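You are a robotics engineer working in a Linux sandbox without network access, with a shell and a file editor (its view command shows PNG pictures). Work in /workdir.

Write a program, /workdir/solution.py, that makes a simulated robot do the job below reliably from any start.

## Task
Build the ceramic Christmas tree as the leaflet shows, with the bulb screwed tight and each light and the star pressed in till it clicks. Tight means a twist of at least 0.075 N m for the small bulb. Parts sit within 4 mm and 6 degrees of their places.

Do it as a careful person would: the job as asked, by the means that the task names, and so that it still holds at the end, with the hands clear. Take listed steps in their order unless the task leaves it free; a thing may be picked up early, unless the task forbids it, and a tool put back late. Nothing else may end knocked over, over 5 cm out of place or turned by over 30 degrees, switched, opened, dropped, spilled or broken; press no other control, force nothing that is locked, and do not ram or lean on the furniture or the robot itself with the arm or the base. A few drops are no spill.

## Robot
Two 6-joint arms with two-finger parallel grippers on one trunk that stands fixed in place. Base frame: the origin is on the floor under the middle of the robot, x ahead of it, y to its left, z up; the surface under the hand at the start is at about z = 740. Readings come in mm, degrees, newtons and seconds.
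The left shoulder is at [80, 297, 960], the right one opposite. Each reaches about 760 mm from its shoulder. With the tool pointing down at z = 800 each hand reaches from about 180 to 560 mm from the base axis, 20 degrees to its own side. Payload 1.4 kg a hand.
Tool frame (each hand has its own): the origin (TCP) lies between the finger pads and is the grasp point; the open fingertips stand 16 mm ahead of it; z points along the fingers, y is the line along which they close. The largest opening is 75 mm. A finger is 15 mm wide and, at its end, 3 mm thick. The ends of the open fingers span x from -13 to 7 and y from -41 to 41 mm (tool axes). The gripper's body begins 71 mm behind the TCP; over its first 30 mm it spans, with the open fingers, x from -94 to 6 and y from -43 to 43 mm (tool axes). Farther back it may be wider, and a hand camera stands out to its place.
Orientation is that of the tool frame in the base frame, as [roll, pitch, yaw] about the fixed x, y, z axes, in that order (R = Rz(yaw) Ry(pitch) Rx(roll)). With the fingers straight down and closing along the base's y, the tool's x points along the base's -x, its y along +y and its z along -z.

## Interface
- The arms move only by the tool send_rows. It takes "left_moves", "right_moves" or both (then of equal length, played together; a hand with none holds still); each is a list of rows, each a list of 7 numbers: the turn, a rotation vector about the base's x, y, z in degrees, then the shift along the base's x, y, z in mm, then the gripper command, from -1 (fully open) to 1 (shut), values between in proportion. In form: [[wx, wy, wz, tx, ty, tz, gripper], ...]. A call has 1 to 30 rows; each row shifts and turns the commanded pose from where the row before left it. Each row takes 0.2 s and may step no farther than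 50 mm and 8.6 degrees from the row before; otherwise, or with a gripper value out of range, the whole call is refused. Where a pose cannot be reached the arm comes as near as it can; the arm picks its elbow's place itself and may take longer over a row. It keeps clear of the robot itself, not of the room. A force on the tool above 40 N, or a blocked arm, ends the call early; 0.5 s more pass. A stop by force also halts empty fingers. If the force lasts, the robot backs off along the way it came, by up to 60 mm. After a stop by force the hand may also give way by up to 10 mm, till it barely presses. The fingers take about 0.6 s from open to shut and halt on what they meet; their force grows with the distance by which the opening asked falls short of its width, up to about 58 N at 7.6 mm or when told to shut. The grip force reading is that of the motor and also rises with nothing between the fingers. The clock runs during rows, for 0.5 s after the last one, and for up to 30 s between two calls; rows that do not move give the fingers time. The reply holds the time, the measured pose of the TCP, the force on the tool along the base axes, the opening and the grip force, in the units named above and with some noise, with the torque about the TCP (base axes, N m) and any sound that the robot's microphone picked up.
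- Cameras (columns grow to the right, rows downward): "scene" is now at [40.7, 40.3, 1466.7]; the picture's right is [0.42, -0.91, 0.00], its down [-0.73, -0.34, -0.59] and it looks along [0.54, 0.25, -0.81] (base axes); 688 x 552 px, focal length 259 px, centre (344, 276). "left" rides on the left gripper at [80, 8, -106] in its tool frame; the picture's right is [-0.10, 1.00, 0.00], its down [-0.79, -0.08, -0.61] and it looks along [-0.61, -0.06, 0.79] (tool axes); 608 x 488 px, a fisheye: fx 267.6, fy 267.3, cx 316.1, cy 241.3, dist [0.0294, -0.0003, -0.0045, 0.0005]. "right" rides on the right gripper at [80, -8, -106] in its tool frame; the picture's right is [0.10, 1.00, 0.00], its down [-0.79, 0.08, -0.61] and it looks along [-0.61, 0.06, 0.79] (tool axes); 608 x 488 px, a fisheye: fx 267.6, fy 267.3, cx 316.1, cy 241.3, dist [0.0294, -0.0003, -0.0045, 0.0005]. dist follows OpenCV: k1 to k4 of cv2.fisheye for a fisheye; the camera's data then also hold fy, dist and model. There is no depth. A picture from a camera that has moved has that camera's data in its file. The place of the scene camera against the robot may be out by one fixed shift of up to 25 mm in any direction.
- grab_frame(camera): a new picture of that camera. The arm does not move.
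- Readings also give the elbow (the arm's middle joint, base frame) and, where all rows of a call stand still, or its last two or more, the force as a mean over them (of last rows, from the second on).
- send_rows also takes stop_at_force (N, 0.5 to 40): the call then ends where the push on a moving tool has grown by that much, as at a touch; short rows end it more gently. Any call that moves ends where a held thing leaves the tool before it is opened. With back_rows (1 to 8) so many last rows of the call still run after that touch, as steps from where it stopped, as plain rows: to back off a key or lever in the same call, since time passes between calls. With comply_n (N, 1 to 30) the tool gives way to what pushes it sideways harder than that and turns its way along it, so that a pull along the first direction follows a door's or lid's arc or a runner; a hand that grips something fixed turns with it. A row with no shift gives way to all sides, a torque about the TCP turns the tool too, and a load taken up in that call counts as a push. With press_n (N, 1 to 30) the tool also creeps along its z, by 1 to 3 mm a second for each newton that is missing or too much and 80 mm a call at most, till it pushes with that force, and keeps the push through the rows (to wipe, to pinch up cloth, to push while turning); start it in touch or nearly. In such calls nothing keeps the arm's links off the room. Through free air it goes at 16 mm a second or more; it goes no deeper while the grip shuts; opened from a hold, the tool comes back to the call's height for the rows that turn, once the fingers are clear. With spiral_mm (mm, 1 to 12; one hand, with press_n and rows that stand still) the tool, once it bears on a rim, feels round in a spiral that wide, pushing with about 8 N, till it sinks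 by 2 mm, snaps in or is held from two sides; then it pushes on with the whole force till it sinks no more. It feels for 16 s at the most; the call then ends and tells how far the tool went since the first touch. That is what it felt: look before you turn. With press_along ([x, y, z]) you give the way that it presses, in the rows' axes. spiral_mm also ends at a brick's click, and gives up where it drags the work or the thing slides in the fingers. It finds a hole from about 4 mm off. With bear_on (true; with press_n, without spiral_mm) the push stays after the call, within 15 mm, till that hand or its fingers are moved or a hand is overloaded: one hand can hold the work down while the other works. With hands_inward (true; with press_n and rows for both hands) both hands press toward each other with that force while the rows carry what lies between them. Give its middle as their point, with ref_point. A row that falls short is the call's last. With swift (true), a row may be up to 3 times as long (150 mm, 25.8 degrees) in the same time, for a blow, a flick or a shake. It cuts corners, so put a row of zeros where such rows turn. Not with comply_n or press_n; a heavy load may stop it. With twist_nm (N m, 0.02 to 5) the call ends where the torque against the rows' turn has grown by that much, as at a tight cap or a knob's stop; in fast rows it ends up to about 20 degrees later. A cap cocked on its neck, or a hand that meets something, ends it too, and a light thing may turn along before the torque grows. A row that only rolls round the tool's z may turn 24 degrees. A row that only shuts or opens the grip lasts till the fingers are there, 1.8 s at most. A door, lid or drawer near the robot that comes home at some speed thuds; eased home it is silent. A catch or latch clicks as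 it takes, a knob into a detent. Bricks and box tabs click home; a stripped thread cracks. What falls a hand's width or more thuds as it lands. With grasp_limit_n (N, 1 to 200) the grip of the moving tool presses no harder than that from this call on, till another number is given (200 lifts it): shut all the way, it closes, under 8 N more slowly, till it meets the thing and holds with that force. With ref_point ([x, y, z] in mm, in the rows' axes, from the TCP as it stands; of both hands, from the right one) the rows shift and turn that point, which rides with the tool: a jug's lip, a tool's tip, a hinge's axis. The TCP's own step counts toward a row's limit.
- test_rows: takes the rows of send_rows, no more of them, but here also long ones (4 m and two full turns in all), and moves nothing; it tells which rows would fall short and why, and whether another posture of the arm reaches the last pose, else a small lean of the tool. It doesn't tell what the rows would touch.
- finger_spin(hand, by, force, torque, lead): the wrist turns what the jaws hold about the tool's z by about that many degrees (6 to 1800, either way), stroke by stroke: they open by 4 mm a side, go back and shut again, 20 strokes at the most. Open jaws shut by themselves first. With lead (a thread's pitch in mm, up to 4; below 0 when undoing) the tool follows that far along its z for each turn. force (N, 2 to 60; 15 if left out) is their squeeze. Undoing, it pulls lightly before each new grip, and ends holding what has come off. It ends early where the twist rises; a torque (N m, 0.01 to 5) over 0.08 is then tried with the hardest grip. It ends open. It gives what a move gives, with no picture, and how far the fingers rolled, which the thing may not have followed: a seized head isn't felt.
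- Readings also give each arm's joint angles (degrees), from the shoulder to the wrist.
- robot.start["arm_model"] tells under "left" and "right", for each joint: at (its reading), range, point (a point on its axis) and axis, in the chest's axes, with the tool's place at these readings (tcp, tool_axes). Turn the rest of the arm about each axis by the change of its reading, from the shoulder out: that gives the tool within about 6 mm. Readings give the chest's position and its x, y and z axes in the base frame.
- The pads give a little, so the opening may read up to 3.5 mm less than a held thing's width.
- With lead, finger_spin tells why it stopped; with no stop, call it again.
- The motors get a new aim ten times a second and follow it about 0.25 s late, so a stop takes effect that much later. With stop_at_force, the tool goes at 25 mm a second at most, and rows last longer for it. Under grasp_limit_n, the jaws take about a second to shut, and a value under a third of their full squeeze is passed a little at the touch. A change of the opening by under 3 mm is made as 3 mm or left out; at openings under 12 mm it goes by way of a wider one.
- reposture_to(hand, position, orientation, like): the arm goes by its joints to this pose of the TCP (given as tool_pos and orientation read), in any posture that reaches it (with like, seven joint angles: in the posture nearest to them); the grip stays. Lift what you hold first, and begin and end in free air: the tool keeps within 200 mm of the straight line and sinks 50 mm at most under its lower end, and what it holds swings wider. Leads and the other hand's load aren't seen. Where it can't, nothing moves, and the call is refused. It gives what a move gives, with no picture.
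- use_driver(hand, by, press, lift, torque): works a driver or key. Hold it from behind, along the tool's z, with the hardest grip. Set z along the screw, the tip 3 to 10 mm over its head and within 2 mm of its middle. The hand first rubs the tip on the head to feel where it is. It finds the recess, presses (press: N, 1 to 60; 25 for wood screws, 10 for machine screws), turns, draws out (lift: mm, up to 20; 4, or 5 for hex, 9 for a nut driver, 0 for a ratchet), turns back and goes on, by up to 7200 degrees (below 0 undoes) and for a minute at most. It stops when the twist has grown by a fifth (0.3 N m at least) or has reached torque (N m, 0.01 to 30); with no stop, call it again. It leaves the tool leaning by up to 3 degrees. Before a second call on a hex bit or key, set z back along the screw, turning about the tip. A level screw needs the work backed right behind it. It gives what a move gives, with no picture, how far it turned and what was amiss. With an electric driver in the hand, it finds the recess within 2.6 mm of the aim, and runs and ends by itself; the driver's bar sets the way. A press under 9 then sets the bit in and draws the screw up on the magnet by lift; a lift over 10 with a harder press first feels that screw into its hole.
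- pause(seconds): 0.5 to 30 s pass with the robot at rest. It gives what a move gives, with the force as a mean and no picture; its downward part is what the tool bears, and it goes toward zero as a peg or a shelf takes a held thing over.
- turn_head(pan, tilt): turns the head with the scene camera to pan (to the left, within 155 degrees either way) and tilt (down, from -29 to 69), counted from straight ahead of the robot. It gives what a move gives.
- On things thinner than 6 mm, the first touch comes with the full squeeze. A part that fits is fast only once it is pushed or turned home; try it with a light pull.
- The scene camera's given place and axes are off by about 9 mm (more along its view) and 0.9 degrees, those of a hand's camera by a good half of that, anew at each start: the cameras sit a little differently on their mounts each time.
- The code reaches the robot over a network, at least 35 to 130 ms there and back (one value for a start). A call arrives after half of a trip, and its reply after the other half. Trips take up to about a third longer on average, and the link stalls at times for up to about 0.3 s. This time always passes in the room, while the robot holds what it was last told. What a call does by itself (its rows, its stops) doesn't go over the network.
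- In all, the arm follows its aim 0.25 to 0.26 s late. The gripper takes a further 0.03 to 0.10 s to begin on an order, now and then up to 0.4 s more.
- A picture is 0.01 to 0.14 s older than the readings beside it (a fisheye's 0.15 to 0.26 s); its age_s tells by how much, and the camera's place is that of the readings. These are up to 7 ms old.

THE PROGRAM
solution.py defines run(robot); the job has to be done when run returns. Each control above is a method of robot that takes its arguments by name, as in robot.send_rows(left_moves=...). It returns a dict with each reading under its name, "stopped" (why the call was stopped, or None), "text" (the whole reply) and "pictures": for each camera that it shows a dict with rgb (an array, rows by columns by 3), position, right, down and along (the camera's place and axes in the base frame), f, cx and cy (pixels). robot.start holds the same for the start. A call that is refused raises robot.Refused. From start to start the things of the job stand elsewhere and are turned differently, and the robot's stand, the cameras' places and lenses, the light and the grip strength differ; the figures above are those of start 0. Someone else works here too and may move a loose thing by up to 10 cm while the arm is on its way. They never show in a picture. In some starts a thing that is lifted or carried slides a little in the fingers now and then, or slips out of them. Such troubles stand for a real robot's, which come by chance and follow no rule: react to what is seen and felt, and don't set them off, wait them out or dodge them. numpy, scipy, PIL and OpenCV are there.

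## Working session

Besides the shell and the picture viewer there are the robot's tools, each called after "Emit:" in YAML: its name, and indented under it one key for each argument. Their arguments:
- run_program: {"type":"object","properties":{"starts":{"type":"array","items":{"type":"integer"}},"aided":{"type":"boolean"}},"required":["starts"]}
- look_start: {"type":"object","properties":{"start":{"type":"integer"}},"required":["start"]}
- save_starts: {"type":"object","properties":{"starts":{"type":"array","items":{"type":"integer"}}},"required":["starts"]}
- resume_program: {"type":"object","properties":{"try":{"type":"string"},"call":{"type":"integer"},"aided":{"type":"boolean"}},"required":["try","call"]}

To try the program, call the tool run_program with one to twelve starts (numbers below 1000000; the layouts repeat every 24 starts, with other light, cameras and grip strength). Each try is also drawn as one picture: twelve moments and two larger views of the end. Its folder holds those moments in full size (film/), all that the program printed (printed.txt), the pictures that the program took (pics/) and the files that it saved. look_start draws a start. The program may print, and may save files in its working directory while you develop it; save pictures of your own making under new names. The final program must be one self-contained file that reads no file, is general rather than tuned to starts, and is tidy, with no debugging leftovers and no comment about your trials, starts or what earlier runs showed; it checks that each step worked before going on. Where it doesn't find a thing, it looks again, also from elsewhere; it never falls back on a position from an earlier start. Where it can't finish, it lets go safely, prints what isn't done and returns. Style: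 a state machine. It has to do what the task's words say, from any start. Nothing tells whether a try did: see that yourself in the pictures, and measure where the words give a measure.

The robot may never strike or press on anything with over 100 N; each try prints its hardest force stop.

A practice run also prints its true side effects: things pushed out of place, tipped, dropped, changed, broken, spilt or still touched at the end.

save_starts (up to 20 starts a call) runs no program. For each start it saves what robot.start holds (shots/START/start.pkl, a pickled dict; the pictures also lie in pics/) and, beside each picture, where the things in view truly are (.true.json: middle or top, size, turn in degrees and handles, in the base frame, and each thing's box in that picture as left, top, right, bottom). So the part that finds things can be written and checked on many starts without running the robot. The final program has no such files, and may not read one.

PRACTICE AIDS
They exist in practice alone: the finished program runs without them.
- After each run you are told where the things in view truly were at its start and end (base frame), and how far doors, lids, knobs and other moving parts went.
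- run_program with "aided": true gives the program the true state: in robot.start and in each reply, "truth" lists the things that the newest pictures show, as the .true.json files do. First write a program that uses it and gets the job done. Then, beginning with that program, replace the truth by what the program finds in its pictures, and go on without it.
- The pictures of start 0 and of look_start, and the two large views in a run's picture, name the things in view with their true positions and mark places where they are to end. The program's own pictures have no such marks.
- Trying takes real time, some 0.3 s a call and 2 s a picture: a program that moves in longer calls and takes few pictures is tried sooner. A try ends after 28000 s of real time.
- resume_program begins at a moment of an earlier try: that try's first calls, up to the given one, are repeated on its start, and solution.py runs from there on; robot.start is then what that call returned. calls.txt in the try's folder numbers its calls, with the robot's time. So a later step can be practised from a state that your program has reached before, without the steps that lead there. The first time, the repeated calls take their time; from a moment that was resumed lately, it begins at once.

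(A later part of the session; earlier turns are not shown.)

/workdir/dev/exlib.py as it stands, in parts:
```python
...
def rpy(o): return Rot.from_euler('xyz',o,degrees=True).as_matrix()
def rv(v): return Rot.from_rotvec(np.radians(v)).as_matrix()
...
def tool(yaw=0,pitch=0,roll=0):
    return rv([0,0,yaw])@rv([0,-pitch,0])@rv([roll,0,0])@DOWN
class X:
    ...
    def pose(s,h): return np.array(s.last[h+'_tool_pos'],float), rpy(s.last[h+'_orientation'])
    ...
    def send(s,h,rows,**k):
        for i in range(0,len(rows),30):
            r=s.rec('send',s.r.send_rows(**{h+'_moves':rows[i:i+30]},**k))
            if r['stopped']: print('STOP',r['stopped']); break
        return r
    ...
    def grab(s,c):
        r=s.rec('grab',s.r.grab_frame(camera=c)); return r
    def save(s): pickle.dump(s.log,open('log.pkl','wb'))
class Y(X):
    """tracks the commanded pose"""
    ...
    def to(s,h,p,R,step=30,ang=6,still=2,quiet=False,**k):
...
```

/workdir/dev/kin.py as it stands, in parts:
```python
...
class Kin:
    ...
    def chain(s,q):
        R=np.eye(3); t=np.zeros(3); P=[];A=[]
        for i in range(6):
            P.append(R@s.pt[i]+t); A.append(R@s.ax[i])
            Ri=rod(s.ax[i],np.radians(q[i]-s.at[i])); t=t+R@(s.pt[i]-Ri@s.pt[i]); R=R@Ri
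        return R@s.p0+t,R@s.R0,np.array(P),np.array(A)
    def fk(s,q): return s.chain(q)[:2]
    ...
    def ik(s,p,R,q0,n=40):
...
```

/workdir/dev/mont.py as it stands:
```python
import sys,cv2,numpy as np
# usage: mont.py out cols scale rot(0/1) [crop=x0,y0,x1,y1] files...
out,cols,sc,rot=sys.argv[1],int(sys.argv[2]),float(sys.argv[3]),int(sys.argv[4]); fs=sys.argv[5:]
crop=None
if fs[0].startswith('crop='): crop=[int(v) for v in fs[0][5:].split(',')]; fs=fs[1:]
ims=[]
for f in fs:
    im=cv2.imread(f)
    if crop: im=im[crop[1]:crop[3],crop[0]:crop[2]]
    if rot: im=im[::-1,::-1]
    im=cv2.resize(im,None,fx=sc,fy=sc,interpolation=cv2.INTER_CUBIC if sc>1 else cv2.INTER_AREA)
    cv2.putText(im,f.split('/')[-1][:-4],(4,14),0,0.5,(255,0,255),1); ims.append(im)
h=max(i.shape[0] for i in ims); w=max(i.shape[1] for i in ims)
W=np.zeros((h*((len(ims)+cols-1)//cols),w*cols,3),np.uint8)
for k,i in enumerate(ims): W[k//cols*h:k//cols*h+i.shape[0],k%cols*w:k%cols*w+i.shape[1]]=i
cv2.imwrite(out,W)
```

View /tmp/a.png

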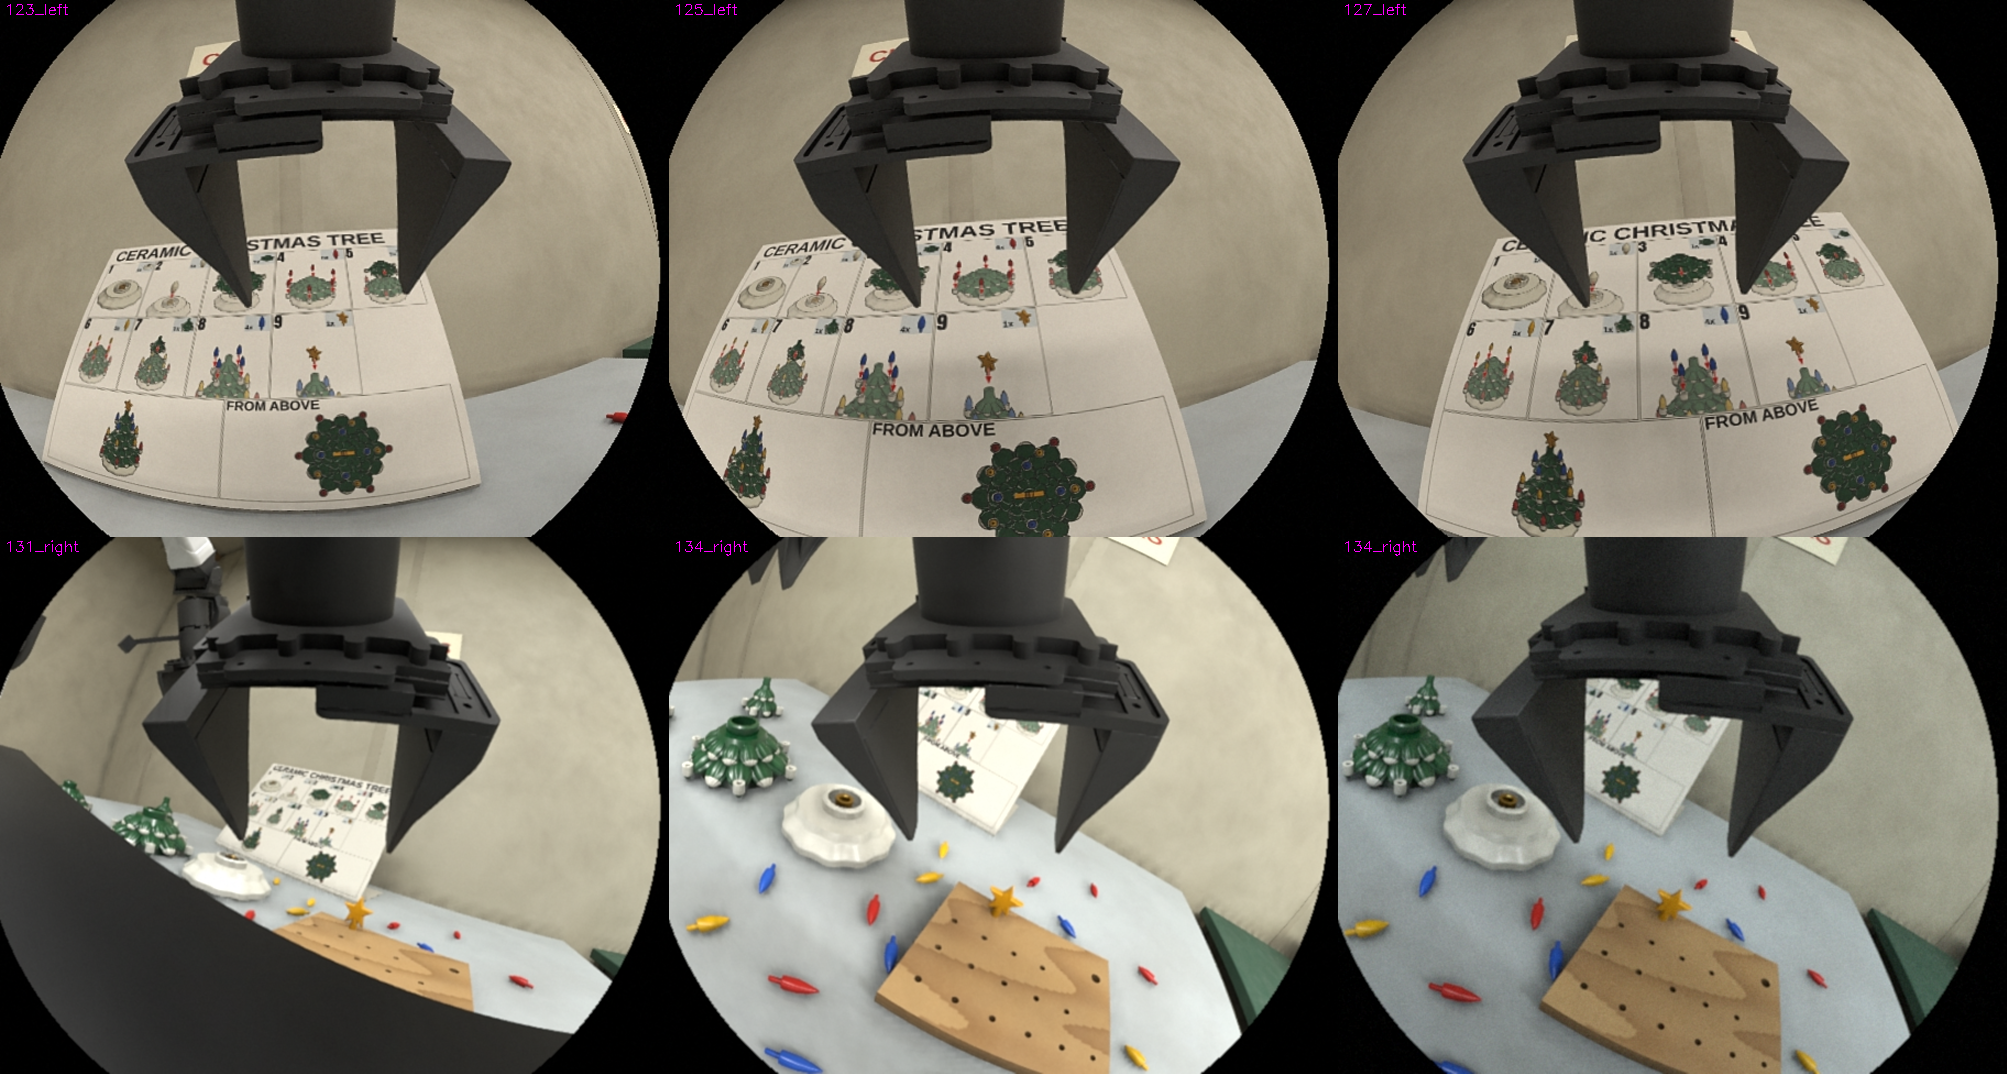

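```bash
cd /workdir; cat > dev/cam.py <<'E'
import numpy as np, cv2, json
F=np.array([267.6,267.3]); C=np.array([316.1,241.3]); D=np.array([0.0294,-0.0003,-0.0045,0.0005])
def proj(P):
    P=np.asarray(P,float); r=np.hypot(P[...,0],P[...,1]); t=np.arctan2(r,P[...,2]); t2=t*t
    d=t*(1+t2*(D[0]+t2*(D[1]+t2*(D[2]+t2*D[3]))))
    return P[...,:2]*(d/np.maximum(r,1e-9))[...,None]*F+C
def unproj(u):
    m=(np.asarray(u,float)-C)/F; d=np.linalg.norm(m,axis=-1); t=d.copy()
    for _ in range(6):
        t2=t*t; t=d/(1+t2*(D[0]+t2*(D[1]+t2*(D[2]+t2*D[3]))))
    s=np.sin(t)/np.maximum(d,1e-9)
    return np.concatenate([m*s[...,None],np.cos(t)[...,None]],-1)
def load(f):
    d=json.load(open(f[:-4]+'.json')); R=np.array([d['right'],d['down'],d['along']]).T
    U,_,V=np.linalg.svd(R)
    return cv2.imread(f),np.array(d['position']),U@V
def view(im,Rc,axis,up,fov,n=600):
    z=axis/np.linalg.norm(axis); x=np.cross(z,up); x/=np.linalg.norm(x); y=np.cross(z,x)
    g=np.tan(np.radians(fov/2))*np.linspace(-1,1,n); X,Y=np.meshgrid(g,g)
    u=proj((X[...,None]*x+Y[...,None]*y+z)@Rc).astype(np.float32)
    return cv2.remap(im,u[...,0],u[...,1],cv2.INTER_CUBIC)
E
cat > /tmp/t.py <<'E'
import sys; sys.path.insert(0,'dev')
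from cam import *
out=[]
for f,px in (('runs/006_start0/pics/125_left.png',(608-326,488-450)),('runs/006_start0/pics/123_left.png',(608-312,488-412))):
    im,p,R=load(f); im=(255*(im/255.)**0.6).astype(np.uint8)
    out.append(view(im,R,R@unproj(np.array(px,float)),np.array([0,0,1.]),30 if '125' in f else 23,600))
im,p,R=load('runs/006_start0/pics/127_left.png'); im=(255*(im/255.)**0.6).astype(np.uint8)
out.append(view(im,R,R@unproj(np.array((608-192,488-437),float)),np.array([0,0,1.]),24,600))
cv2.imwrite('/tmp/a.png',np.hstack(out))
E
python3 /tmp/t.py
```

```text
(no output)
```

View /tmp/a.png

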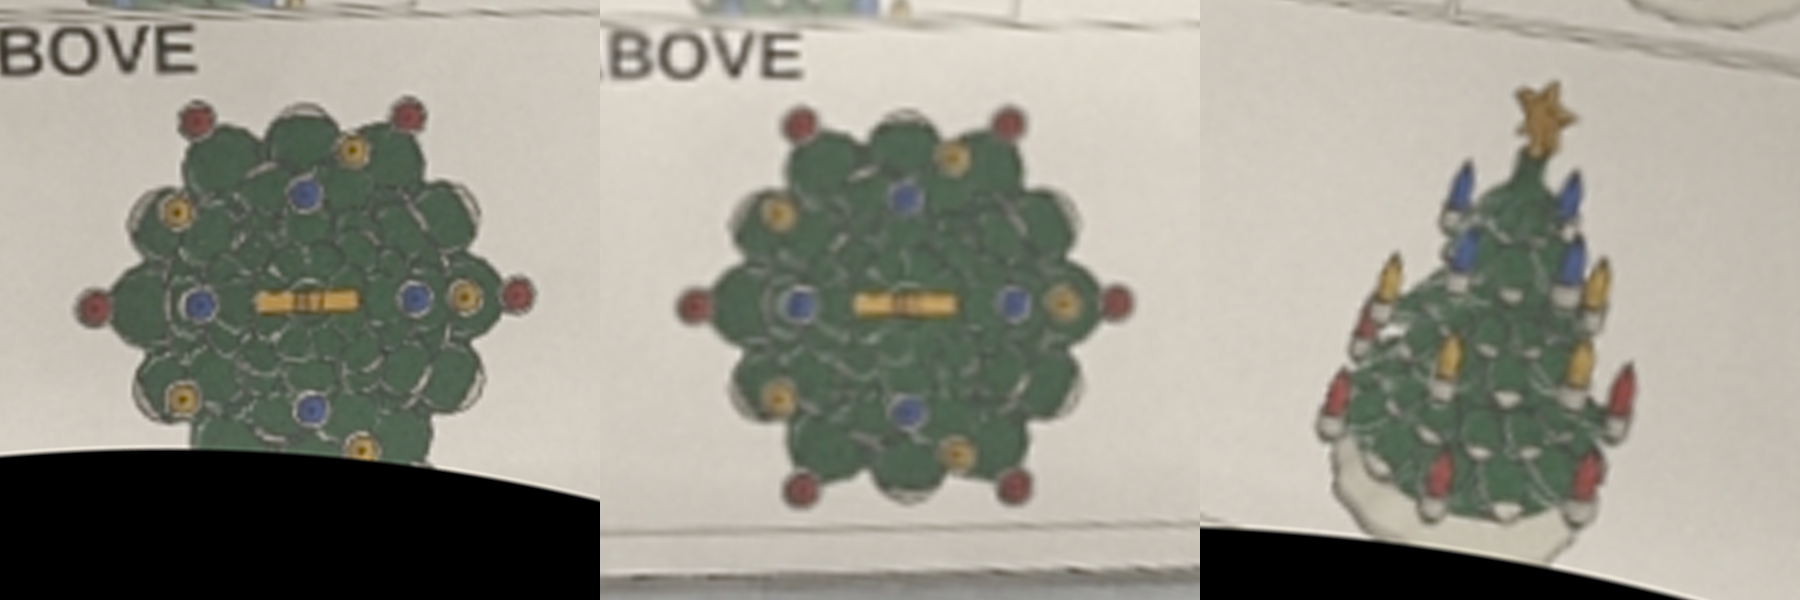

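```bash
cd /workdir; cat >> dev/cam.py <<'E'
def plane(u,p,R,z):
    d=unproj(u)@R.T; return p+d*((z-p[2])/d[...,2])[...,None]
def holes(im):
    f=im.astype(np.float32); r=cv2.GaussianBlur(f[...,2],(0,0),0.8)
    k=cv2.getStructuringElement(cv2.MORPH_ELLIPSE,(17,17))
    bg=cv2.morphologyEx(cv2.GaussianBlur(f,(0,0),0.8),cv2.MORPH_CLOSE,k)
    wood=(bg[...,2]>1.45*bg[...,0])&(bg[...,2]>1.08*bg[...,1])&(bg[...,2]<1.6*bg[...,1])&(bg[...,2]<3.2*bg[...,0])&(bg[...,2]>70)
    d=1-r/np.maximum(bg[...,2],1)
    n,lab,st,ce=cv2.connectedComponentsWithStats((d>0.33).astype(np.uint8))
    out=[]
    for i in range(1,n):
        x,y,w,h,a=st[i]
        if a<3 or a>200 or max(w,h)>20 or x<5 or y<5: continue
        sl=np.s_[y-4:y+h+4,x-4:x+w+4]
        if wood[sl].mean()<0.97: continue
        W=np.clip(d[sl]-0.2,0,None); yy,xx=np.mgrid[0:W.shape[0],0:W.shape[1]]
        out.append(((W*xx).sum()/W.sum()+x-4,(W*yy).sum()/W.sum()+y-4))
    return np.array(out).reshape(-1,2)
E
cat > /tmp/t.py <<'E'
import sys; sys.path.insert(0,'dev')
from cam import *
np.set_printoptions(precision=1,suppress=True,linewidth=170)
im,p,R=load('runs/004_start0/pics/031_right.png'); u=holes(im); print(plane(u,p,R,758))
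import glob
for s in (0,24): print([len(holes(cv2.imread(f))) for f in sorted(glob.glob(f'runs/006_start{s}/pics/*t.png'))[5:]])
E
python3 /tmp/t.py
```

```text
[[ 335.5  -75.7  758. ]
 [ 335.3 -109.2  758. ]
 [ 335.8  -42.2  758. ]
 [ 336.2   -8.9  758. ]
 [ 336.6   24.4  758. ]
 [ 337.    57.7  758. ]
 [ 374.2  -75.6  758. ]
 [ 374.7  -42.5  758. ]
 [ 374.9   -9.4  758. ]
 [ 375.1   23.8  758. ]
 [ 375.5   56.6  758. ]
 [ 412.3  -42.7  758. ]
 [ 412.7   -9.8  758. ]
 [ 413.1   22.8  758. ]
 [ 413.3   55.4  758. ]
 [ 430.2 -108.   758. ]]
[1, 17, 13, 12, 13, 11, 16, 16, 17, 15, 15, 14, 14, 16, 15, 15, 14, 15, 16, 15, 17, 17, 14, 16, 14, 15, 16, 16, 14, 15, 17, 17, 16, 16, 16, 17, 16, 15, 15, 15, 16, 17, 13, 14, 15, 16, 17, 16, 17, 12, 16, 16, 16, 17, 15, 16, 13, 15, 16, 15]
[1, 17, 16, 13, 12, 13, 13, 16, 16, 17, 15, 14, 14, 13, 16, 14, 15, 15, 15, 16, 14, 17, 15, 14, 15, 14, 14, 16, 16, 13, 17, 16, 16, 16, 16, 16, 17, 15, 15, 15, 13, 17, 17, 12, 14, 14, 16, 17, 16, 17, 10, 17, 16, 16, 16, 15, 16, 13, 17, 16]
```

```bash
cd /workdir; cat > dev/calib1.py <<'E'
import sys; sys.path.insert(0,'dev')
from cam import *; from kin import *; from exlib import *
import glob
from scipy.optimize import least_squares
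np.set_printoptions(precision=2,suppress=True,linewidth=170)
def grid(a=38,b=33.3,bx=2.5):
    G=[(i*a,-j*b) for i in range(3) for j in range(6-i)]+[(bx*a,-5*b)]
    return np.array(G,float)
def gather(run,st):
    log=pickle.load(open(run+'/log.pkl','rb')); fs=sorted(glob.glob(run+'/pics/*t.png'))[2:]
    grabs=[(i,l) for i,l in enumerate(log) if l[0]=='grab']; out=[]
    Ks={h:Kin(st,h) for h in ('left','right')}
    for f,(i,l) in zip(fs,grabs):
        h='left' if 'left' in f else 'right'
        im,p,R=load(f); u=holes(im)
        if len(u)<10: continue
        r=log[i-1][1]; q=np.array(r[h+'_joint angles'])[J]; qp=np.array(log[i-3][1][h+'_joint angles'])[J] if log[i-3][0]=='send' else q
        P=plane(u,p,R,758)[:,:2]; G=grid()+[337,57]
        best=None
        for a in P:
            for g in G[[7,8,12]]:
                Q=P+g-a
                for it in range(4):
                    dd=np.linalg.norm(Q[:,None]-G,axis=2); j=dd.argmin(1); m=dd.min(1)<(14 if it<2 else 6)
                    if m.sum()<6: break
                    A=np.linalg.lstsq(np.c_[P[m],np.ones(m.sum())],G[j[m]],rcond=None)[0]; Q=np.c_[P,np.ones(len(P))]@A
                else:
                    sc=m.sum()-0.02*np.linalg.norm((Q-P).mean(0))-3*np.abs(A[:2]-np.eye(2)).max()
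                    if best is None or sc>best[0]: best=(sc,j[m],m)
        if best is None or best[2].sum()<11: continue
        out.append(dict(f=f,h=h,p=p,R=R,u=u[best[2]],j=best[1],q=q,qp=qp,pm=np.array(r[h+'_tool_pos']),Rm=rpy(r[h+'_orientation'])))
    return out,Ks
def pnp(o,X):
    def res(x): return (proj((X[o['j']]-o['p']-x[:3])@(rv(x[3:])@o['R']))-o['u']).ravel()
    s=least_squares(res,np.zeros(6)); return s.x,s.fun
if __name__=='__main__':
    for s in (0,24):
        st=pickle.load(open('shots/0/start.pkl','rb'))
        O,Ks=gather(f'runs/006_start{s}',st)
        def tot(x): return np.concatenate([pnp(o,np.c_[grid(x[0],33.3,x[1])+[337,57],np.full(16,758)])[1] for o in O[::3]])
        x=least_squares(tot,[38,2.5],diff_step=1e-3,loss='soft_l1',f_scale=0.3).x; print(x,len(O))
        X=np.c_[grid(x[0],33.3,x[1])+[337,57],np.full(16,758)]
        for o in O[::3]:
            d,r=pnp(o,X); print(o['h'],len(o['j']),d,r.std().round(2),o['q'].round(0))
        pickle.dump(O,open(f'/tmp/O{s}.pkl','wb'))
E
python3 dev/calib1.py
```

```text
[39.13  2.49] 58
right 16 [-18.61   1.14  -0.37   0.57  -2.78   0.56] 0.07 [ 60.  51.  50.  76. 123.  41.]
right 12 [-6.05 -3.63  3.91 -1.35 -2.15  0.44] 0.11 [ 17.  36.  87.  61.  42. -76.]
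right 16 [-15.62  -3.08   0.64   0.29  -2.47  -0.54] 0.06 [ 50.   5. 121.  20. 101.  26.]
right 14 [-12.86  -2.22   1.71  -0.5   -2.44  -0.33] 0.09 [ 24.   9. 121.  24.  72.  -4.]
right 16 [-8.02  0.92  6.46 -1.16 -2.32  0.48] 0.09 [ 24.  45.  54.  84.  60. -80.]
right 14 [-16.3   -1.54   5.34   0.14  -2.28  -0.15] 0.11 [ 50.  26. 104.  22. 103.  -9.]
right 15 [-10.02  -1.55   7.1   -1.11  -1.9    0.05] 0.1 [ 24.  14. 107.  39.  57. -67.]
right 14 [-15.81  -1.46   3.8   -0.02  -2.57   0.1 ] 0.11 [45. 34. 89. 37. 95.  1.]
right 14 [-14.46  -4.41   5.84  -0.1   -1.99  -0.75] 0.12 [ 41.   5. 135.  -5.  80. -26.]
right 14 [-18.67   0.45   0.33  -0.02  -2.63   0.03] 0.08 [ 38.  28.  82.  51. 103.  22.]
left 16 [-13.    -9.2   -4.34  -1.39  -3.7    0.71] 0.03 [ 31.  17. 110.  23.  70. -18.]
left 16 [-19.16  -4.52 -12.01  -0.54  -3.34   0.24] 0.06 [21. 43. 63. 74. 68. 42.]
left 15 [-14.99  -7.74  -9.6   -2.37  -2.92   0.62] 0.07 [ 51.  37.  82.  42. 107.  -7.]
left 16 [-14.54  -4.84  -9.93  -1.19  -3.13   0.6 ] 0.1 [35. 33. 90. 39. 76. 29.]
left 14 [-14.48  -7.17  -6.86  -2.02  -2.67   0.59] 0.09 [ 46.  33.  90.  36. 117.  34.]
left 16 [-12.37  -9.73  -1.59  -1.3   -3.62   0.75] 0.09 [ 30.  -1. 135.   3.  72. -13.]
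left 16 [-14.39  -9.62  -5.14  -1.49  -4.09   0.99] 0.07 [ 25.  31.  78.  69.  59. -74.]
left 16 [-16.82  -7.53 -14.82  -2.15  -2.99   0.68] 0.07 [48. 52. 39. 82. 94.  5.]
left 13 [-14.32  -8.49  -5.92  -1.38  -3.81   0.87] 0.05 [ 31.  34.  84.  44.  55. -38.]
left 14 [-17.54  -7.37 -12.48  -2.92  -2.19   0.63] 0.07 [ 68.  46.  72.  59. 112. -39.]
[39.1   2.49] 58
right 16 [-10.68   3.28  -3.73   0.06  -3.14   0.32] 0.06 [ 60.  51.  49.  76. 123.  42.]
right 12 [-9.1   2.17  3.6  -0.7  -2.68 -0.61] 0.07 [ 34.  39.  84.  44.  57. -45.]
right 16 [-9.41  0.72 -2.22 -0.66 -2.62 -0.45] 0.1 [ 41.  12. 112.  30.  93.  50.]
right 15 [-10.29   1.68  -0.65  -0.17  -2.77  -0.54] 0.08 [ 50.   7. 123.  16. 111.  40.]
right 13 [-11.38   5.27   1.67   0.35  -2.66  -0.34] 0.09 [ 58.  13. 106.  35. 101. -15.]
right 15 [-10.99   4.08   4.99  -0.69  -2.56  -0.51] 0.08 [ 28.  32.  93.  36.  58. -53.]
right 16 [-9.76  2.2  -5.48 -1.5  -3.08  0.24] 0.08 [25. 57. 46. 81. 76. 19.]
right 15 [-11.46   5.24   2.06   0.05  -2.75  -0.54] 0.11 [ 48.   6. 124.  16. 102.  -8.]
right 14 [-10.55   2.     2.53   0.2   -2.6   -0.89] 0.09 [ 54.  19. 120.   2. 106.   7.]
right 16 [-11.36   2.06  -2.98  -0.85  -2.8    0.23] 0.06 [ 42.  45.  66.  62. 104.  54.]
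left 16 [-14.23  -9.59  -3.86  -2.37  -2.3    0.19] 0.11 [ 51.  12. 114.  35. 115.  67.]
left 16 [-14.29  -9.13  -2.4   -1.81  -3.32   0.77] 0.08 [ 36.  25. 103.  28.  65. -48.]
left 15 [-14.18  -9.4   -3.96  -2.37  -2.89   0.5 ] 0.08 [ 47.  21. 112.  13.  93. -22.]
left 12 [-14.3   -5.45  -8.15  -1.51  -3.22   0.43] 0.05 [33. 46. 70. 43. 72. 17.]
left 12 [-14.71  -8.09  -3.77  -1.38  -3.4    0.67] 0.05 [ 31.  36.  84.  31.  71. -19.]
left 16 [-12.67  -6.1   -4.4   -1.83  -2.89   0.35] 0.08 [ 36.  26. 102.  24.  90.  39.]
left 16 [-14.76 -10.95  -7.8   -2.62  -1.99   0.46] 0.12 [ 61.  34.  91.  46. 135.  57.]
left 16 [-12.01  -8.94  -1.32  -1.57  -3.17   0.46] 0.09 [ 35.   8. 130.  -2.  84.   8.]
left 16 [-13.5  -11.06   0.8   -2.11  -3.08   0.2 ] 0.07 [ 40.   5. 135.   0.  71. -35.]
left 16 [-14.26  -8.68  -8.1   -2.24  -2.04   0.47] 0.08 [ 52.  38.  82.  52. 127.  52.]
```

```bash
cd /workdir; cat > dev/calib2.py <<'E'
import sys; sys.path.insert(0,'dev')
from calib1 import *
st=pickle.load(open('shots/0/start.pkl','rb')); Ks={h:Kin(st,h) for h in ('left','right')}
def mount(h):
    sg=1 if h=='left' else -1
    t=np.array([79.5,7.8*sg,-105.6]); z=-t/np.linalg.norm(t); x=np.cross([0,0,1.],z); x/=np.linalg.norm(x); x*=np.sign(x[1])
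    return t,np.array([x,np.cross(z,x),z]).T
def grav(K,q):
    p,R,P,A=K.chain(q); g=np.array([0,0,-9.81e-3])
    com=[((P[1]+P[2])/2,1.2,1),((P[2]+P[3])/2,0.9,2),((P[3]+P[4])/2,0.45,3),((P[4]+P[5])/2,0.4,4),(p+R@np.array([-38,0,-105]),0.7,5)]
    return np.array([sum(np.dot(A[i],np.cross(c-P[i],m*g)) for c,m,l in com if l>=i) for i in range(6)])
def prep(O):
    for o in O:
        K=Ks[o['h']]; t,Rc=mount(o['h']); Rt=o['R']@Rc.T; pt=o['p']-Rt@t
        o['qr']=K.ik(pt,Rt,o['q'])[0]; o['tau']=grav(K,o['qr']); o['dir']=np.sign(o['q']-o['qp'])
def fit(O,feat,verbose=True,prior=1e-2):
    nf=[len(f) for f in feat(O[0])]; n=sum(nf); N=n+6
    for o in O: o['ft']=feat(o)
    def model(o,x):
        y=x[6+N*(o['h']=='right'):][:N]; dq=np.zeros(6); k=0
        for i in range(6): dq[i]=np.dot(y[k:k+nf[i]],o['ft'][i]); k+=nf[i]
        p,R=Ks[o['h']].fk(o['qr']+dq); t,Rc=mount(o['h'])
        return p+R@(t+y[n:n+3]),R@rv(y[n+3:])@Rc
    def board(x): return np.c_[grid(x[4],x[5],2.5),np.zeros(16)]@rv([0,0,x[3]]).T+x[:3]
    def res(x):
        X=board(x); r=[]
        for o in O:
            p,R=model(o,x); r.append((proj((X[o['j']]-p)@R)-o['u']).ravel())
        return np.concatenate(r+[x[6:]*prior])
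    s=least_squares(res,np.r_[350,60,758,0,40,34,np.zeros(2*N)],loss='soft_l1',max_nfev=15); x=s.x
    print('rms px',s.fun[:-2*N].std().round(3),'board',x[:6])
    for a,h in enumerate(('left','right')):
        y=x[6+N*a:][:N]; k=0; print(h,end=' ')
        for i in range(6): print(y[k:k+nf[i]],end=' '); k+=nf[i]
        print('mount',y[n:])
    X=board(x); E=[]
    for o in O:
        p,R=model(o,x); d,r=pnp(dict(o,p=p,R=R),X); E.append(d); o['d']=d
    print('pose resid',np.std(E,axis=0))
    return x
if __name__=='__main__':
  for s in (0,24):
    O=pickle.load(open(f'/tmp/O{s}.pkl','rb')); prep(O)
    print(np.std([o['qr']-o['q'] for o in O],axis=0),np.mean([o['qr']-o['q'] for o in O],axis=0),np.mean([o['tau'] for o in O],axis=0))
    fit(O,lambda o:[[1]]+[[1,o['tau'][i]] for i in range(1,6)])
    fit(O,lambda o:[[1,o['dir'][0]]]+[[1,o['tau'][i],o['dir'][i]] for i in range(1,6)])
    fit(O,lambda o:[[1,o['dir'][0]]]+[[1,o['tau'][i]] for i in range(1,3)]+[[1,o['tau'][i],np.tanh(o['tau'][i]/0.03)] for i in range(3,6)])
E
time python3 dev/calib2.py
```

```text
[0.15 0.17 0.23 0.28 0.42 0.12] [-0.08 -0.29  0.35 -0.5  -0.08 -0.07] [0.   8.58 5.26 0.61 0.02 0.  ]
rms px 0.725 board [356.02  53.99 752.25  -1.1   40.04  34.34]
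left [0.57] [0.47 0.01] [ 0.28 -0.08] [-3.92  0.31] [-0.6   0.95] [-0.83  6.12] mount [ 2.72  0.94  1.42 -0.48 -0.19 -0.78]
right [-0.39] [-0.05  0.04] [0.28 0.02] [-2.01  0.61] [1.85 1.27] [-1.32 -4.88] mount [  3.85  -1.56 -11.34  -0.52  -0.38   1.55]
pose resid [1.41 1.26 0.96 0.22 0.27 0.25]
rms px 0.572 board [357.13  53.59 753.41  -0.99  39.83  34.11]
left [ 0.55 -0.08] [ 0.02  0.04 -0.01] [ 0.21 -0.07 -0.01] [-3.9   0.55 -0.03] [-0.47  1.41 -0.14] [-0.59  3.93 -0.14] mount [ 1.81  0.7   3.41 -0.63 -0.15 -0.64]
right [-0.55 -0.14] [-0.38  0.06  0.01] [0.04 0.03 0.03] [-1.84  0.78 -0.01] [ 1.74  1.69 -0.12] [-1.22 -8.78  0.  ] mount [ 2.83 -1.33 -9.01 -0.4  -0.33  1.26]
pose resid [0.88 1.1  0.99 0.24 0.19 0.18]
rms px 0.697 board [354.16  57.11 756.52  -0.69  39.64  34.01]
left [ 0.34 -0.04] [-1.06  0.1 ] [ 0.79 -0.04] [-1.87  0.29 -1.86] [-0.6   0.93  0.04] [-0.74  0.02  0.16] mount [ 1.08  0.81  0.83 -0.52 -0.03 -0.85]
right [ 0.05 -0.08] [-1.87  0.11] [ 0.97 -0.13] [-1.37  1.45 -0.3 ] [1.74 2.24 0.14] [-1.29 -0.03 -0.66] mount [ 2.98 -1.49 -5.04 -0.55 -0.36  1.51]
pose resid [1.44 1.93 0.84 0.39 0.31 0.31]
[0.18 0.15 0.27 0.27 0.43 0.12] [ 0.03 -0.55  0.7  -0.67  0.03  0.03] [0.   8.55 5.26 0.61 0.02 0.  ]
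rms px 1.213 board [350.15  59.89 758.18  -0.31  39.34  33.58]
left [0.18] [0.12 0.12] [-0.13 -0.22] [-1.62  0.41] [-0.74  0.62] [-0.01  0.01] mount [ 0.07  0.11 -0.23 -0.34 -0.44 -0.22]
right [0.4] [ 0.11 -0.01] [-0.08 -0.11] [-0.99  0.62] [1.43 0.39] [0.01 0.01] mount [-0.19 -0.02 -0.15  0.45 -0.92  0.09]
pose resid [3.22 1.12 1.98 0.35 0.87 0.33]
rms px 1.171 board [350.15  59.96 758.16  -0.3   39.38  33.57]
left [0.21 0.03] [ 0.04  0.15 -0.03] [-0.16 -0.29 -0.03] [-1.29  0.48 -0.13] [-0.63  0.47 -0.04] [ 0.02  0.01 -0.08] mount [ 0.06  0.1  -0.2  -0.32 -0.37 -0.22]
right [ 0.28 -0.18] [ 0.1  -0.    0.04] [-0.13 -0.1   0.  ] [-0.82  0.46 -0.09] [ 1.3   0.41 -0.11] [ 0.02  0.01 -0.06] mount [-0.22  0.01 -0.13  0.43 -0.97  0.04]
pose resid [3.23 1.17 2.23 0.36 0.89 0.31]
rms px 1.004 board [350.2   59.91 757.97  -0.19  39.39  33.65]
left [ 0.15 -0.  ] [-0.32  0.11] [-0.06 -0.09] [-1.13  0.36 -1.13] [-0.8   0.2   0.14] [0.01 0.   0.05] mount [ 0.09  0.14 -0.18 -0.38 -0.4  -0.29]
right [ 0.37 -0.11] [-0.11  0.  ] [-0.06 -0.04] [-0.64  0.59 -0.63] [1.43 0.22 0.14] [-0.05  0.01  0.17] mount [-0.24 -0.03 -0.15  0.5  -1.08  0.05]
pose resid [3.18 1.13 1.93 0.35 0.85 0.3 ]
real	0m54.581s
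user	0m59.006s
sys	0m0.166s
```

```bash
cd /workdir; cat > /tmp/t.py <<'E'
import sys; sys.path.insert(0,'dev')
from calib1 import *
np.set_printoptions(precision=4)
for s in (0,24):
  O=pickle.load(open(f'/tmp/O{s}.pkl','rb'))
  for h in ('left','right'):
    T=np.array([o['Rm'].T@(o['p']-o['pm']) for o in O if o['h']==h]); Rs=Rot.from_matrix([o['Rm'].T@o['R'] for o in O if o['h']==h]); m=Rs.mean()
    print(h,T.mean(0),T.std(0),m.as_rotvec(degrees=True),(Rs*m.inv()).as_rotvec(degrees=True).std(0)); print(m.as_matrix().T.ravel())
E
python3 /tmp/t.py
```

```text
left [  79.5567    7.8731 -105.6418] [0.2684 0.2659 0.1327] [-28.4402 -31.3948  91.7578] [0.0338 0.0357 0.0309]
[-0.0975  0.9952  0.0003 -0.7868 -0.0769 -0.6123 -0.6094 -0.06    0.7906]
right [  79.6199   -8.3172 -105.1587] [0.5078 0.4023 0.297 ] [-30.5366 -27.7178  81.0981] [0.0434 0.0362 0.034 ]
[ 0.0974  0.9952  0.0003 -0.7872  0.0773 -0.6118 -0.6089  0.0594  0.791 ]
left [  79.9691    7.6928 -105.9735] [0.2081 0.3121 0.1861] [-28.4582 -31.4492  91.8338] [0.0481 0.042  0.0451]
[-0.099   0.9951  0.0002 -0.7863 -0.0781 -0.6129 -0.6098 -0.0608  0.7902]
right [  80.4489   -7.3338 -105.5295] [0.2919 0.5433 0.2427] [-30.5231 -27.8253  81.1036] [0.0498 0.0507 0.0426]
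[ 0.0967  0.9953  0.0015 -0.7866  0.0774 -0.6126 -0.6098  0.0581  0.7904]
```

```bash
cd /workdir; cat > dev/calib2.py <<'E'
import sys; sys.path.insert(0,'dev')
from calib1 import *
st=pickle.load(open('shots/0/start.pkl','rb')); Ks={h:Kin(st,h) for h in ('left','right')}
def mount(h):
    sg=1 if h=='left' else -1
    t=np.array([79.8,7.8*sg,-105.6]); z=np.array([-0.6095,-0.0599*sg,0.7905]); z/=np.linalg.norm(z); x=np.cross([0,0,1.],z); x/=np.linalg.norm(x); x*=np.sign(x[1])
    return t,np.array([x,np.cross(z,x),z]).T
def grav(K,q):
    p,R,P,A=K.chain(q); g=np.array([0,0,-9.81e-3])
    com=[((P[1]+P[2])/2,1.2,1),((P[2]+P[3])/2,0.9,2),((P[3]+P[4])/2,0.45,3),((P[4]+P[5])/2,0.4,4),(p+R@np.array([-38,0,-105]),0.7,5)]
    return np.array([sum(np.dot(A[i],np.cross(c-P[i],m*g)) for c,m,l in com if l>=i) for i in range(6)])
def prep(O):
    for o in O:
        K=Ks[o['h']]; t,Rc=mount(o['h']); Rt=o['R']@Rc.T; pt=o['p']-Rt@t
        o['qr']=K.ik(pt,Rt,o['q'])[0]; o['tau']=grav(K,o['qr']); o['dir']=np.sign(o['q']-o['qp'])
def fit(O,feat,prior=3e-2):
    nf=[len(f) for f in feat(O[0])]; n=sum(nf); N=n+6
    for o in O:
        B=np.zeros((12,N)); k=0
        for i,f in enumerate(feat(o)): B[i,k:k+nf[i]]=f; k+=nf[i]
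        B[6:,n:]=np.eye(6); o['B']=B
    def board(x): return np.c_[grid(x[4],x[5],2.5),np.zeros(16)]@rv([0,0,x[3]]).T+x[:3]
    def model(o,y):
        p,R=Ks[o['h']].fk(o['qr']+y[:6]); t,Rc=mount(o['h']); return p+R@(t+y[6:9]),R@rv(y[9:])@Rc
    def r1(o,z):
        p,R=model(o,z[6:]); return (proj((board(z[:6])[o['j']]-p)@R)-o['u']).ravel()
    x=np.r_[355,55,756,0,40,34,np.zeros(2*N)]
    for it in range(4):
        Js=[];rs=[]
        for o in O:
            M=np.zeros((18,len(x))); M[:6,:6]=np.eye(6); a=6+N*(o['h']=='right'); M[6:,a:a+N]=o['B']; o['M']=M
            z=M@x; r=r1(o,z); Jz=np.array([(r1(o,z+1e-3*e)-r)/1e-3 for e in np.eye(18)]).T; Js.append(Jz@M); rs.append(r)
        Jm=np.vstack(Js+[prior*np.eye(len(x))[6:],30*np.eye(len(x))[4:6]]); r=np.concatenate(rs+[prior*x[6:],30*(x[4:6]-[40,34])]); x=x-np.linalg.lstsq(Jm,r,rcond=None)[0]
    print('rms px',np.concatenate(rs).std().round(3),'board',x[:6])
    for a,h in enumerate(('left','right')):
        y=x[6+N*a:][:N]; k=0; print(' ',h,end=' ')
        for i in range(6): print(y[k:k+nf[i]],end=' '); k+=nf[i]
        print('mount',y[n:])
    X=board(x); E=[]
    for o in O:
        p,R=model(o,(o['M']@x)[6:]); d,r=pnp(dict(o,p=p,R=R),X); E.append(d); o['d']=d
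    print('  pose resid',np.std(E,axis=0))
    return x
if __name__=='__main__':
  for s in (0,24):
    O=pickle.load(open(f'/tmp/O{s}.pkl','rb')); prep(O)
    print(np.std([o['qr']-o['q'] for o in O],axis=0),np.mean([o['qr']-o['q'] for o in O],axis=0),np.mean([o['tau'] for o in O],axis=0))
    fit(O,lambda o:[[1]]+[[1,o['tau'][i]] for i in range(1,5)]+[[1]])
    fit(O,lambda o:[[1,o['dir'][0]]]+[[1,o['tau'][i],o['dir'][i]] for i in range(1,5)]+[[1,o['dir'][5]]])
    fit(O,lambda o:[[1,o['dir'][0]]]+[[1,o['tau'][i],o['dir'][i],o['qr'][i]/57] for i in range(1,5)]+[[1,o['dir'][5],o['qr'][5]/57]])
    fit(O,lambda o:[[1,o['dir'][0]]]+[[1,o['tau'][i]] for i in range(1,4)]+[[1,o['tau'][4],np.tanh(o['tau'][4]/0.05),o['dir'][4]]]+[[1,o['dir'][5],o['tau'][5]*10]])
E
time python3 dev/calib2.py
```

```text
[0.05 0.1  0.16 0.1  0.06 0.05] [-0.06  0.12 -0.14  0.06 -0.02 -0.05] [0.   8.62 5.25 0.6  0.02 0.  ]
rms px 0.727 board [354.8   54.13 753.59  -1.02  39.95  34.13]
  left [0.6] [0.03 0.04] [ 0.28 -0.03] [-3.91  0.25] [-0.61  0.88] [-0.78] mount [ 1.85  0.8   1.06 -0.52 -0.09 -0.83]
  right [-0.26] [-0.5   0.06] [ 0.49 -0.01] [-1.89  0.65] [1.83 1.27] [-1.23] mount [  3.56  -1.54 -10.3   -0.51  -0.33   1.51]
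  pose resid [1.15 1.29 1.2  0.24 0.19 0.26]
rms px 0.578 board [356.43  53.15 753.5   -1.02  39.93  34.08]
  left [ 0.64 -0.08] [ 0.04  0.04 -0.01] [ 0.21 -0.04 -0.  ] [-4.02  0.45 -0.02] [-0.48  1.21 -0.14] [-0.58 -0.15] mount [ 1.27  0.59  2.56 -0.67 -0.05 -0.68]
  right [-0.56 -0.13] [-0.63  0.06  0.02] [0.29 0.02 0.02] [-1.8   0.74 -0.03] [ 1.72  1.84 -0.13] [-1.14 -0.02] mount [ 3.19 -1.32 -8.77 -0.38 -0.35  1.2 ]
  pose resid [0.79 1.06 1.26 0.24 0.17 0.15]
rms px 0.539 board [355.59  51.92 753.58  -1.11  39.92  34.06]
  left [ 0.84 -0.08] [ 0.33  0.   -0.02  0.14] [-0.06  0.   -0.    0.  ] [-4.13  0.36 -0.01  0.03] [-3.15  4.88 -0.16  1.71] [-0.51 -0.12 -0.16] mount [ 1.86  0.62  2.31 -0.68  0.02 -0.71]
  right [-0.64 -0.15] [ 1.66 -0.28  0.04  1.19] [ 2.86  0.04  0.05 -0.99] [-2.47  0.67 -0.02 -0.36] [ 3.36 -1.42 -0.15 -1.05] [-1.11 -0.    0.09] mount [  2.13  -1.24 -11.36  -0.38  -0.39   1.16]
  pose resid [0.78 1.22 1.33 0.27 0.18 0.19]
rms px 0.565 board [357.25  53.83 753.34  -0.84  39.93  34.08]
  left [ 0.49 -0.08] [0.17 0.03] [ 0.17 -0.03] [-4.11  0.41] [-0.47  0.85  0.05 -0.14] [-0.54 -0.16  0.12] mount [ 1.36  0.57  2.47 -0.69 -0.06 -0.65]
  right [-0.57 -0.14] [-0.37  0.06] [ 0.32 -0.04] [-1.93  0.99] [ 1.72  1.12  0.14 -0.13] [-1.36  0.03 -1.92] mount [ 2.65 -1.41 -8.66 -0.48 -0.27  1.27]
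  pose resid [0.78 1.08 1.42 0.24 0.17 0.18]
[0.06 0.07 0.16 0.12 0.07 0.11] [ 0.05 -0.14  0.22 -0.11  0.08  0.05] [0.   8.59 5.25 0.6  0.02 0.  ]
rms px 0.751 board [354.21  52.29 752.99  -1.21  39.93  34.09]
  left [0.74] [0.55 0.01] [ 0.08 -0.02] [-3.93  0.17] [-0.78  0.73] [-0.24] mount [ 1.18  0.27  0.89 -0.33 -0.19 -0.14]
  right [-0.49] [-0.3   0.05] [0.24 0.09] [-1.96  0.36] [1.83 1.28] [-0.42] mount [-1.04 -0.5  -4.89  0.25 -0.6   0.71]
  pose resid [1.03 1.15 1.31 0.23 0.18 0.22]
rms px 0.591 board [355.74  52.91 753.97  -1.01  39.92  34.05]
  left [ 0.57 -0.05] [ 0.02  0.04 -0.04] [ 0.3  -0.1  -0.02] [-3.82  0.52 -0.05] [-0.68  1.16 -0.12] [-0.07 -0.14] mount [ 0.86  0.08  2.37 -0.46 -0.17 -0.03]
  right [-0.63 -0.15] [-0.35  0.04 -0.03] [-0.11  0.12 -0.01] [-1.95  0.43 -0.03] [ 1.73  1.49 -0.12] [-0.35 -0.08] mount [-1.94 -0.24 -3.92  0.39 -0.54  0.36]
  pose resid [0.94 0.9  1.33 0.21 0.23 0.14]
rms px 0.566 board [354.88  52.76 755.09  -1.03  39.92  34.05]
  left [ 0.64 -0.05] [ 0.78 -0.12 -0.05  1.1 ] [-0.83  0.13 -0.02 -0.08] [-3.07 -0.07 -0.04 -0.44] [-2.95  4.39 -0.13  1.44] [-0.04 -0.07 -0.25] mount [ 1.44  0.12  2.07 -0.44 -0.11 -0.06]
  right [-0.56 -0.15] [ 0.01 -0.02 -0.02  0.01] [ 1.55  0.01 -0.   -0.36] [-2.54  0.63 -0.03  0.11] [ 1.27  1.62 -0.12  0.31] [-0.3  -0.09  0.09] mount [-2.53 -0.2  -5.62  0.39 -0.48  0.38]
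  pose resid [0.89 1.03 1.36 0.24 0.25 0.16]
rms px 0.604 board [356.45  53.05 753.6   -0.93  39.93  34.06]
  left [ 0.51 -0.05] [0.47 0.01] [ 0.11 -0.04] [-4.06  0.3 ] [-0.65  0.5   0.04 -0.13] [-0.06 -0.17 -0.32] mount [ 0.49  0.05  1.37 -0.46 -0.09 -0.02]
  right [-0.69 -0.15] [-0.29  0.04] [-0.02  0.07] [-1.98  0.74] [ 1.73  1.01  0.15 -0.12] [-0.5  -0.03 -1.2 ] mount [-2.05 -0.3  -3.14  0.31 -0.52  0.39]
  pose resid [0.93 0.92 1.38 0.21 0.21 0.16]
real	0m15.608s
user	0m17.784s
sys	0m0.111s
```

```bash
cd /workdir; cat >> dev/exlib.py <<'E'
CAL={'left':dict(off=[0.6,0.37,0.1,-3.76,-0.6,-0.7],t=[1.6,0.7,1.5],r=[-0.55,-0.1,-0.8]),
     'right':dict(off=[-0.4,0.0,0.42,-1.45,1.8,-1.2],t=[3.4,-1.5,-9.5],r=[-0.45,-0.33,1.4])}
def mount(h):
    sg=1 if h=='left' else -1
    t=np.array([79.8,7.8*sg,-105.6]); z=np.array([-0.6095,-0.0599*sg,0.7905]); z/=np.linalg.norm(z); x=np.cross([0,0,1.],z); x/=np.linalg.norm(x); x*=np.sign(x[1])
    return t,np.array([x,np.cross(z,x),z]).T
class Z(Y):
    """true poses"""
    def true(s,h):
        p,R=s.pose(h); q=s.K[h].ik(p,R,s.q(h))[0]; return s.K[h].fk(q+CAL[h]['off'])
    def toread(s,h,p,R):
        q,e=s.K[h].ik(np.array(p,float),R,s.q(h)+CAL[h]['off'])
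        if e>0.5: print('IK fail',h,np.round(p),e)
        return s.K[h].fk(q-CAL[h]['off'])
    def mv(s,h,p,R,fine=0,**k):
        pr,Rr=s.toread(h,p,R); k.setdefault('quiet',True)
        r=s.to(h,pr,Rr,**k)
        for i in range(fine):
            p1,R1=s.pose(h); e=pr-p1; w=Rot.from_matrix(Rr@R1.T).as_rotvec(degrees=True)
            if np.linalg.norm(e)<0.7 or r['stopped']: break
            r=s.to(h,s.cmd[h][0]+e*0.8,rv(w*0.5)@s.cmd[h][1],quiet=True)
        return r
    def view(s,h,target,dist,yaw,ang,beta=20,roll=0,grab=True):
        R=tool(yaw,ang-37.7+beta,roll); d=rv([0,0,yaw])@np.array([np.sin(np.radians(ang)),0,-np.cos(np.radians(ang))])
        cam=np.array(target)-d*dist; p=cam-R@mount(h)[0]
        s.mv(h,p,R,still=3)
        if grab: s.grab(h)
    def grip(s,h,gap,n=4,**k):
        s.g[h]=float(np.clip(1-gap/37.5,-1,1)); return s.send(h,[[0,0,0,0,0,0,s.g[h]]]*n,**k)
E
cat dev/kin.py dev/exlib.py > solution.py; cat >> solution.py <<'E'
def run(robot):
    x=Z(robot); L,Rr='left','right'
    x.mv(L,[330,100,950],tool(0,0)); x.grip(L,12)
    T=[340,100,990]
    x.view(Rr,T,260,75,90); x.view(Rr,[330,100,945],205,75,90,25)
    x.mv(L,[330,100,950],tool(-15,0)); x.grab(Rr); x.grab(L)
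    x.mv(L,[330,100,950],tool(-100,0)); x.grab(Rr)
    x.grip(L,75); x.grab(Rr)
    x.mv(L,[330,100,950],tool(-15,0)); x.grab(Rr)
    x.view(Rr,T,300,75,90); 
    x.grip(L,0); x.grab(L); x.grip(L,75)
    x.mv(L,[330,300,1000],tool(0,0))
    # bulb, star, light
    x.view(Rr,[274,-16,751],165,50,0,30); x.view(Rr,[274,-16,751],170,50,50,25)
    x.view(Rr,[455,20,790],170,40,50,25); x.view(Rr,[455,20,790],180,10,70,25)
    x.view(Rr,[292,-171,746],150,30,0,35); x.view(Rr,[292,-171,746],160,45,55,25)
    x.mv(Rr,[300,-350,1000],tool(0,0))
    for T in ([464,243,770],[435,441,775],[317,671,775]):
        y0=np.degrees(np.arctan2(T[1]-300,T[0]-60))
        x.view(L,T,200,y0,0,25); x.view(L,T,200,y0,35,25); x.view(L,T,210,y0,65,25)
        x.mv(L,[T[0],T[1],950],tool(y0,30))
    T=[595,642,780]; x.view(L,T,200,32,40,25); x.view(L,T,190,45,70,25);x.view(L,T,200,32,25,35)
    x.save()
E
```

```text
(no output)
```

Emit:
run_program:
  starts: [0]

```text
start 0: the program ran to its end; ended at 91 s after 61 calls; force stops 0; side effects: none; picture: runs/007_start0/film.png
truly, at the start (base frame, mm): tree base middle [464.0, 243.0, 763.0], turned -87.0 degrees; large tree tier middle [435.0, 441.0, 776.0], turned -180.0 degrees; middle tree tier middle [317.0, 671.0, 773.0], turned 151.0 degrees; small tree tier middle [595.0, 642.0, 781.0], turned -55.0 degrees; small bulb middle [274.0, -16.0, 751.0], turned -138.0 degrees; red peg light middle [292.0, -171.0, 746.0], turned -46.0 degrees; red peg light middle [588.0, -11.0, 746.0], turned -21.0 degrees; red peg light middle [282.0, 133.0, 746.0], turned -61.0 degrees; red peg light middle [391.0, 132.0, 746.0], turned -155.0 degrees; red peg light middle [507.0, -215.0, 746.0], turned 58.0 degrees;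 yellow peg light middle [264.0, 220.0, 746.0], turned -22.0 degrees; yellow peg light middle [577.0, 218.0, 746.0], turned -156.0 degrees; yellow peg light middle [478.0, 112.0, 746.0], turned 149.0 degrees; yellow peg light middle [368.0, -179.0, 746.0], turned 52.0 degrees; yellow peg light middle [543.0, 124.0, 746.0], turned -164.0 degrees; blue peg light middle [340.0, 228.0, 746.0], turned -150.0 degrees
truly, at the end (base frame, mm): tree base middle [464.0, 243.0, 763.0], turned -87.0 degrees; large tree tier middle [435.0, 441.0, 776.0], turned -180.0 degrees; middle tree tier middle [317.0, 671.0, 773.0], turned 151.0 degrees; small tree tier middle [595.0, 642.0, 781.0], turned -55.0 degrees; small bulb middle [274.0, -16.0, 751.0], turned -138.0 degrees; red peg light middle [292.0, -171.0, 746.0], turned -46.0 degrees; red peg light middle [588.0, -11.0, 746.0], turned -21.0 degrees; red peg light middle [282.0, 133.0, 746.0], turned -61.0 degrees; red peg light middle [391.0, 132.0, 746.0], turned -155.0 degrees; red peg light middle [507.0, -215.0, 746.0], turned 58.0 degrees; yellow peg light middle [264.0, 220.0, 746.0], turned -22.0 degrees; yellow peg light middle [577.0, 218.0, 746.0], turned -156.0 degrees; yellow peg light middle [478.0, 112.0, 746.0], turned 149.0 degrees; yellow peg light middle [368.0, -179.0, 746.0], turned 52.0 degrees; yellow peg light middle [543.0, 124.0, 746.0], turned -164.0 degrees; blue peg light middle [340.0, 228.0, 746.0], turned -150.0 degrees
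IK fail left [517. 228. 849.] 93.74944908816369
IK fail left [489. 453. 854.] 96.43184150049575
IK fail left [355. 711. 854.] 76.72119044476914
IK fail left [591. 631. 876.] 37.94605227211164
IK fail left [624. 651. 894.] 95.03603072385444
```

```bash
cd /workdir; p=runs/007_start0/pics; ls $p/*.png | xargs -n1 basename | tr '\n' ' '; f=($(ls $p/*_right.png)); python3 dev/mont.py /tmp/a.png 3 1.1 1 ${f[@]:1:6}
```

```text
000_left.png 000_right.png 000_scene.png 005_right.png 007_right.png 009_right.png 010_left.png 013_right.png 015_right.png 018_right.png 020_right.png 022_left.png 028_right.png 030_right.png 033_right.png 035_right.png 038_right.png 040_right.png 044_left.png 047_left.png 049_left.png 053_left.png 055_left.png 057_left.png 061_left.png 064_left.png 066_left.png 070_left.png 072_left.png 075_left.png 
```

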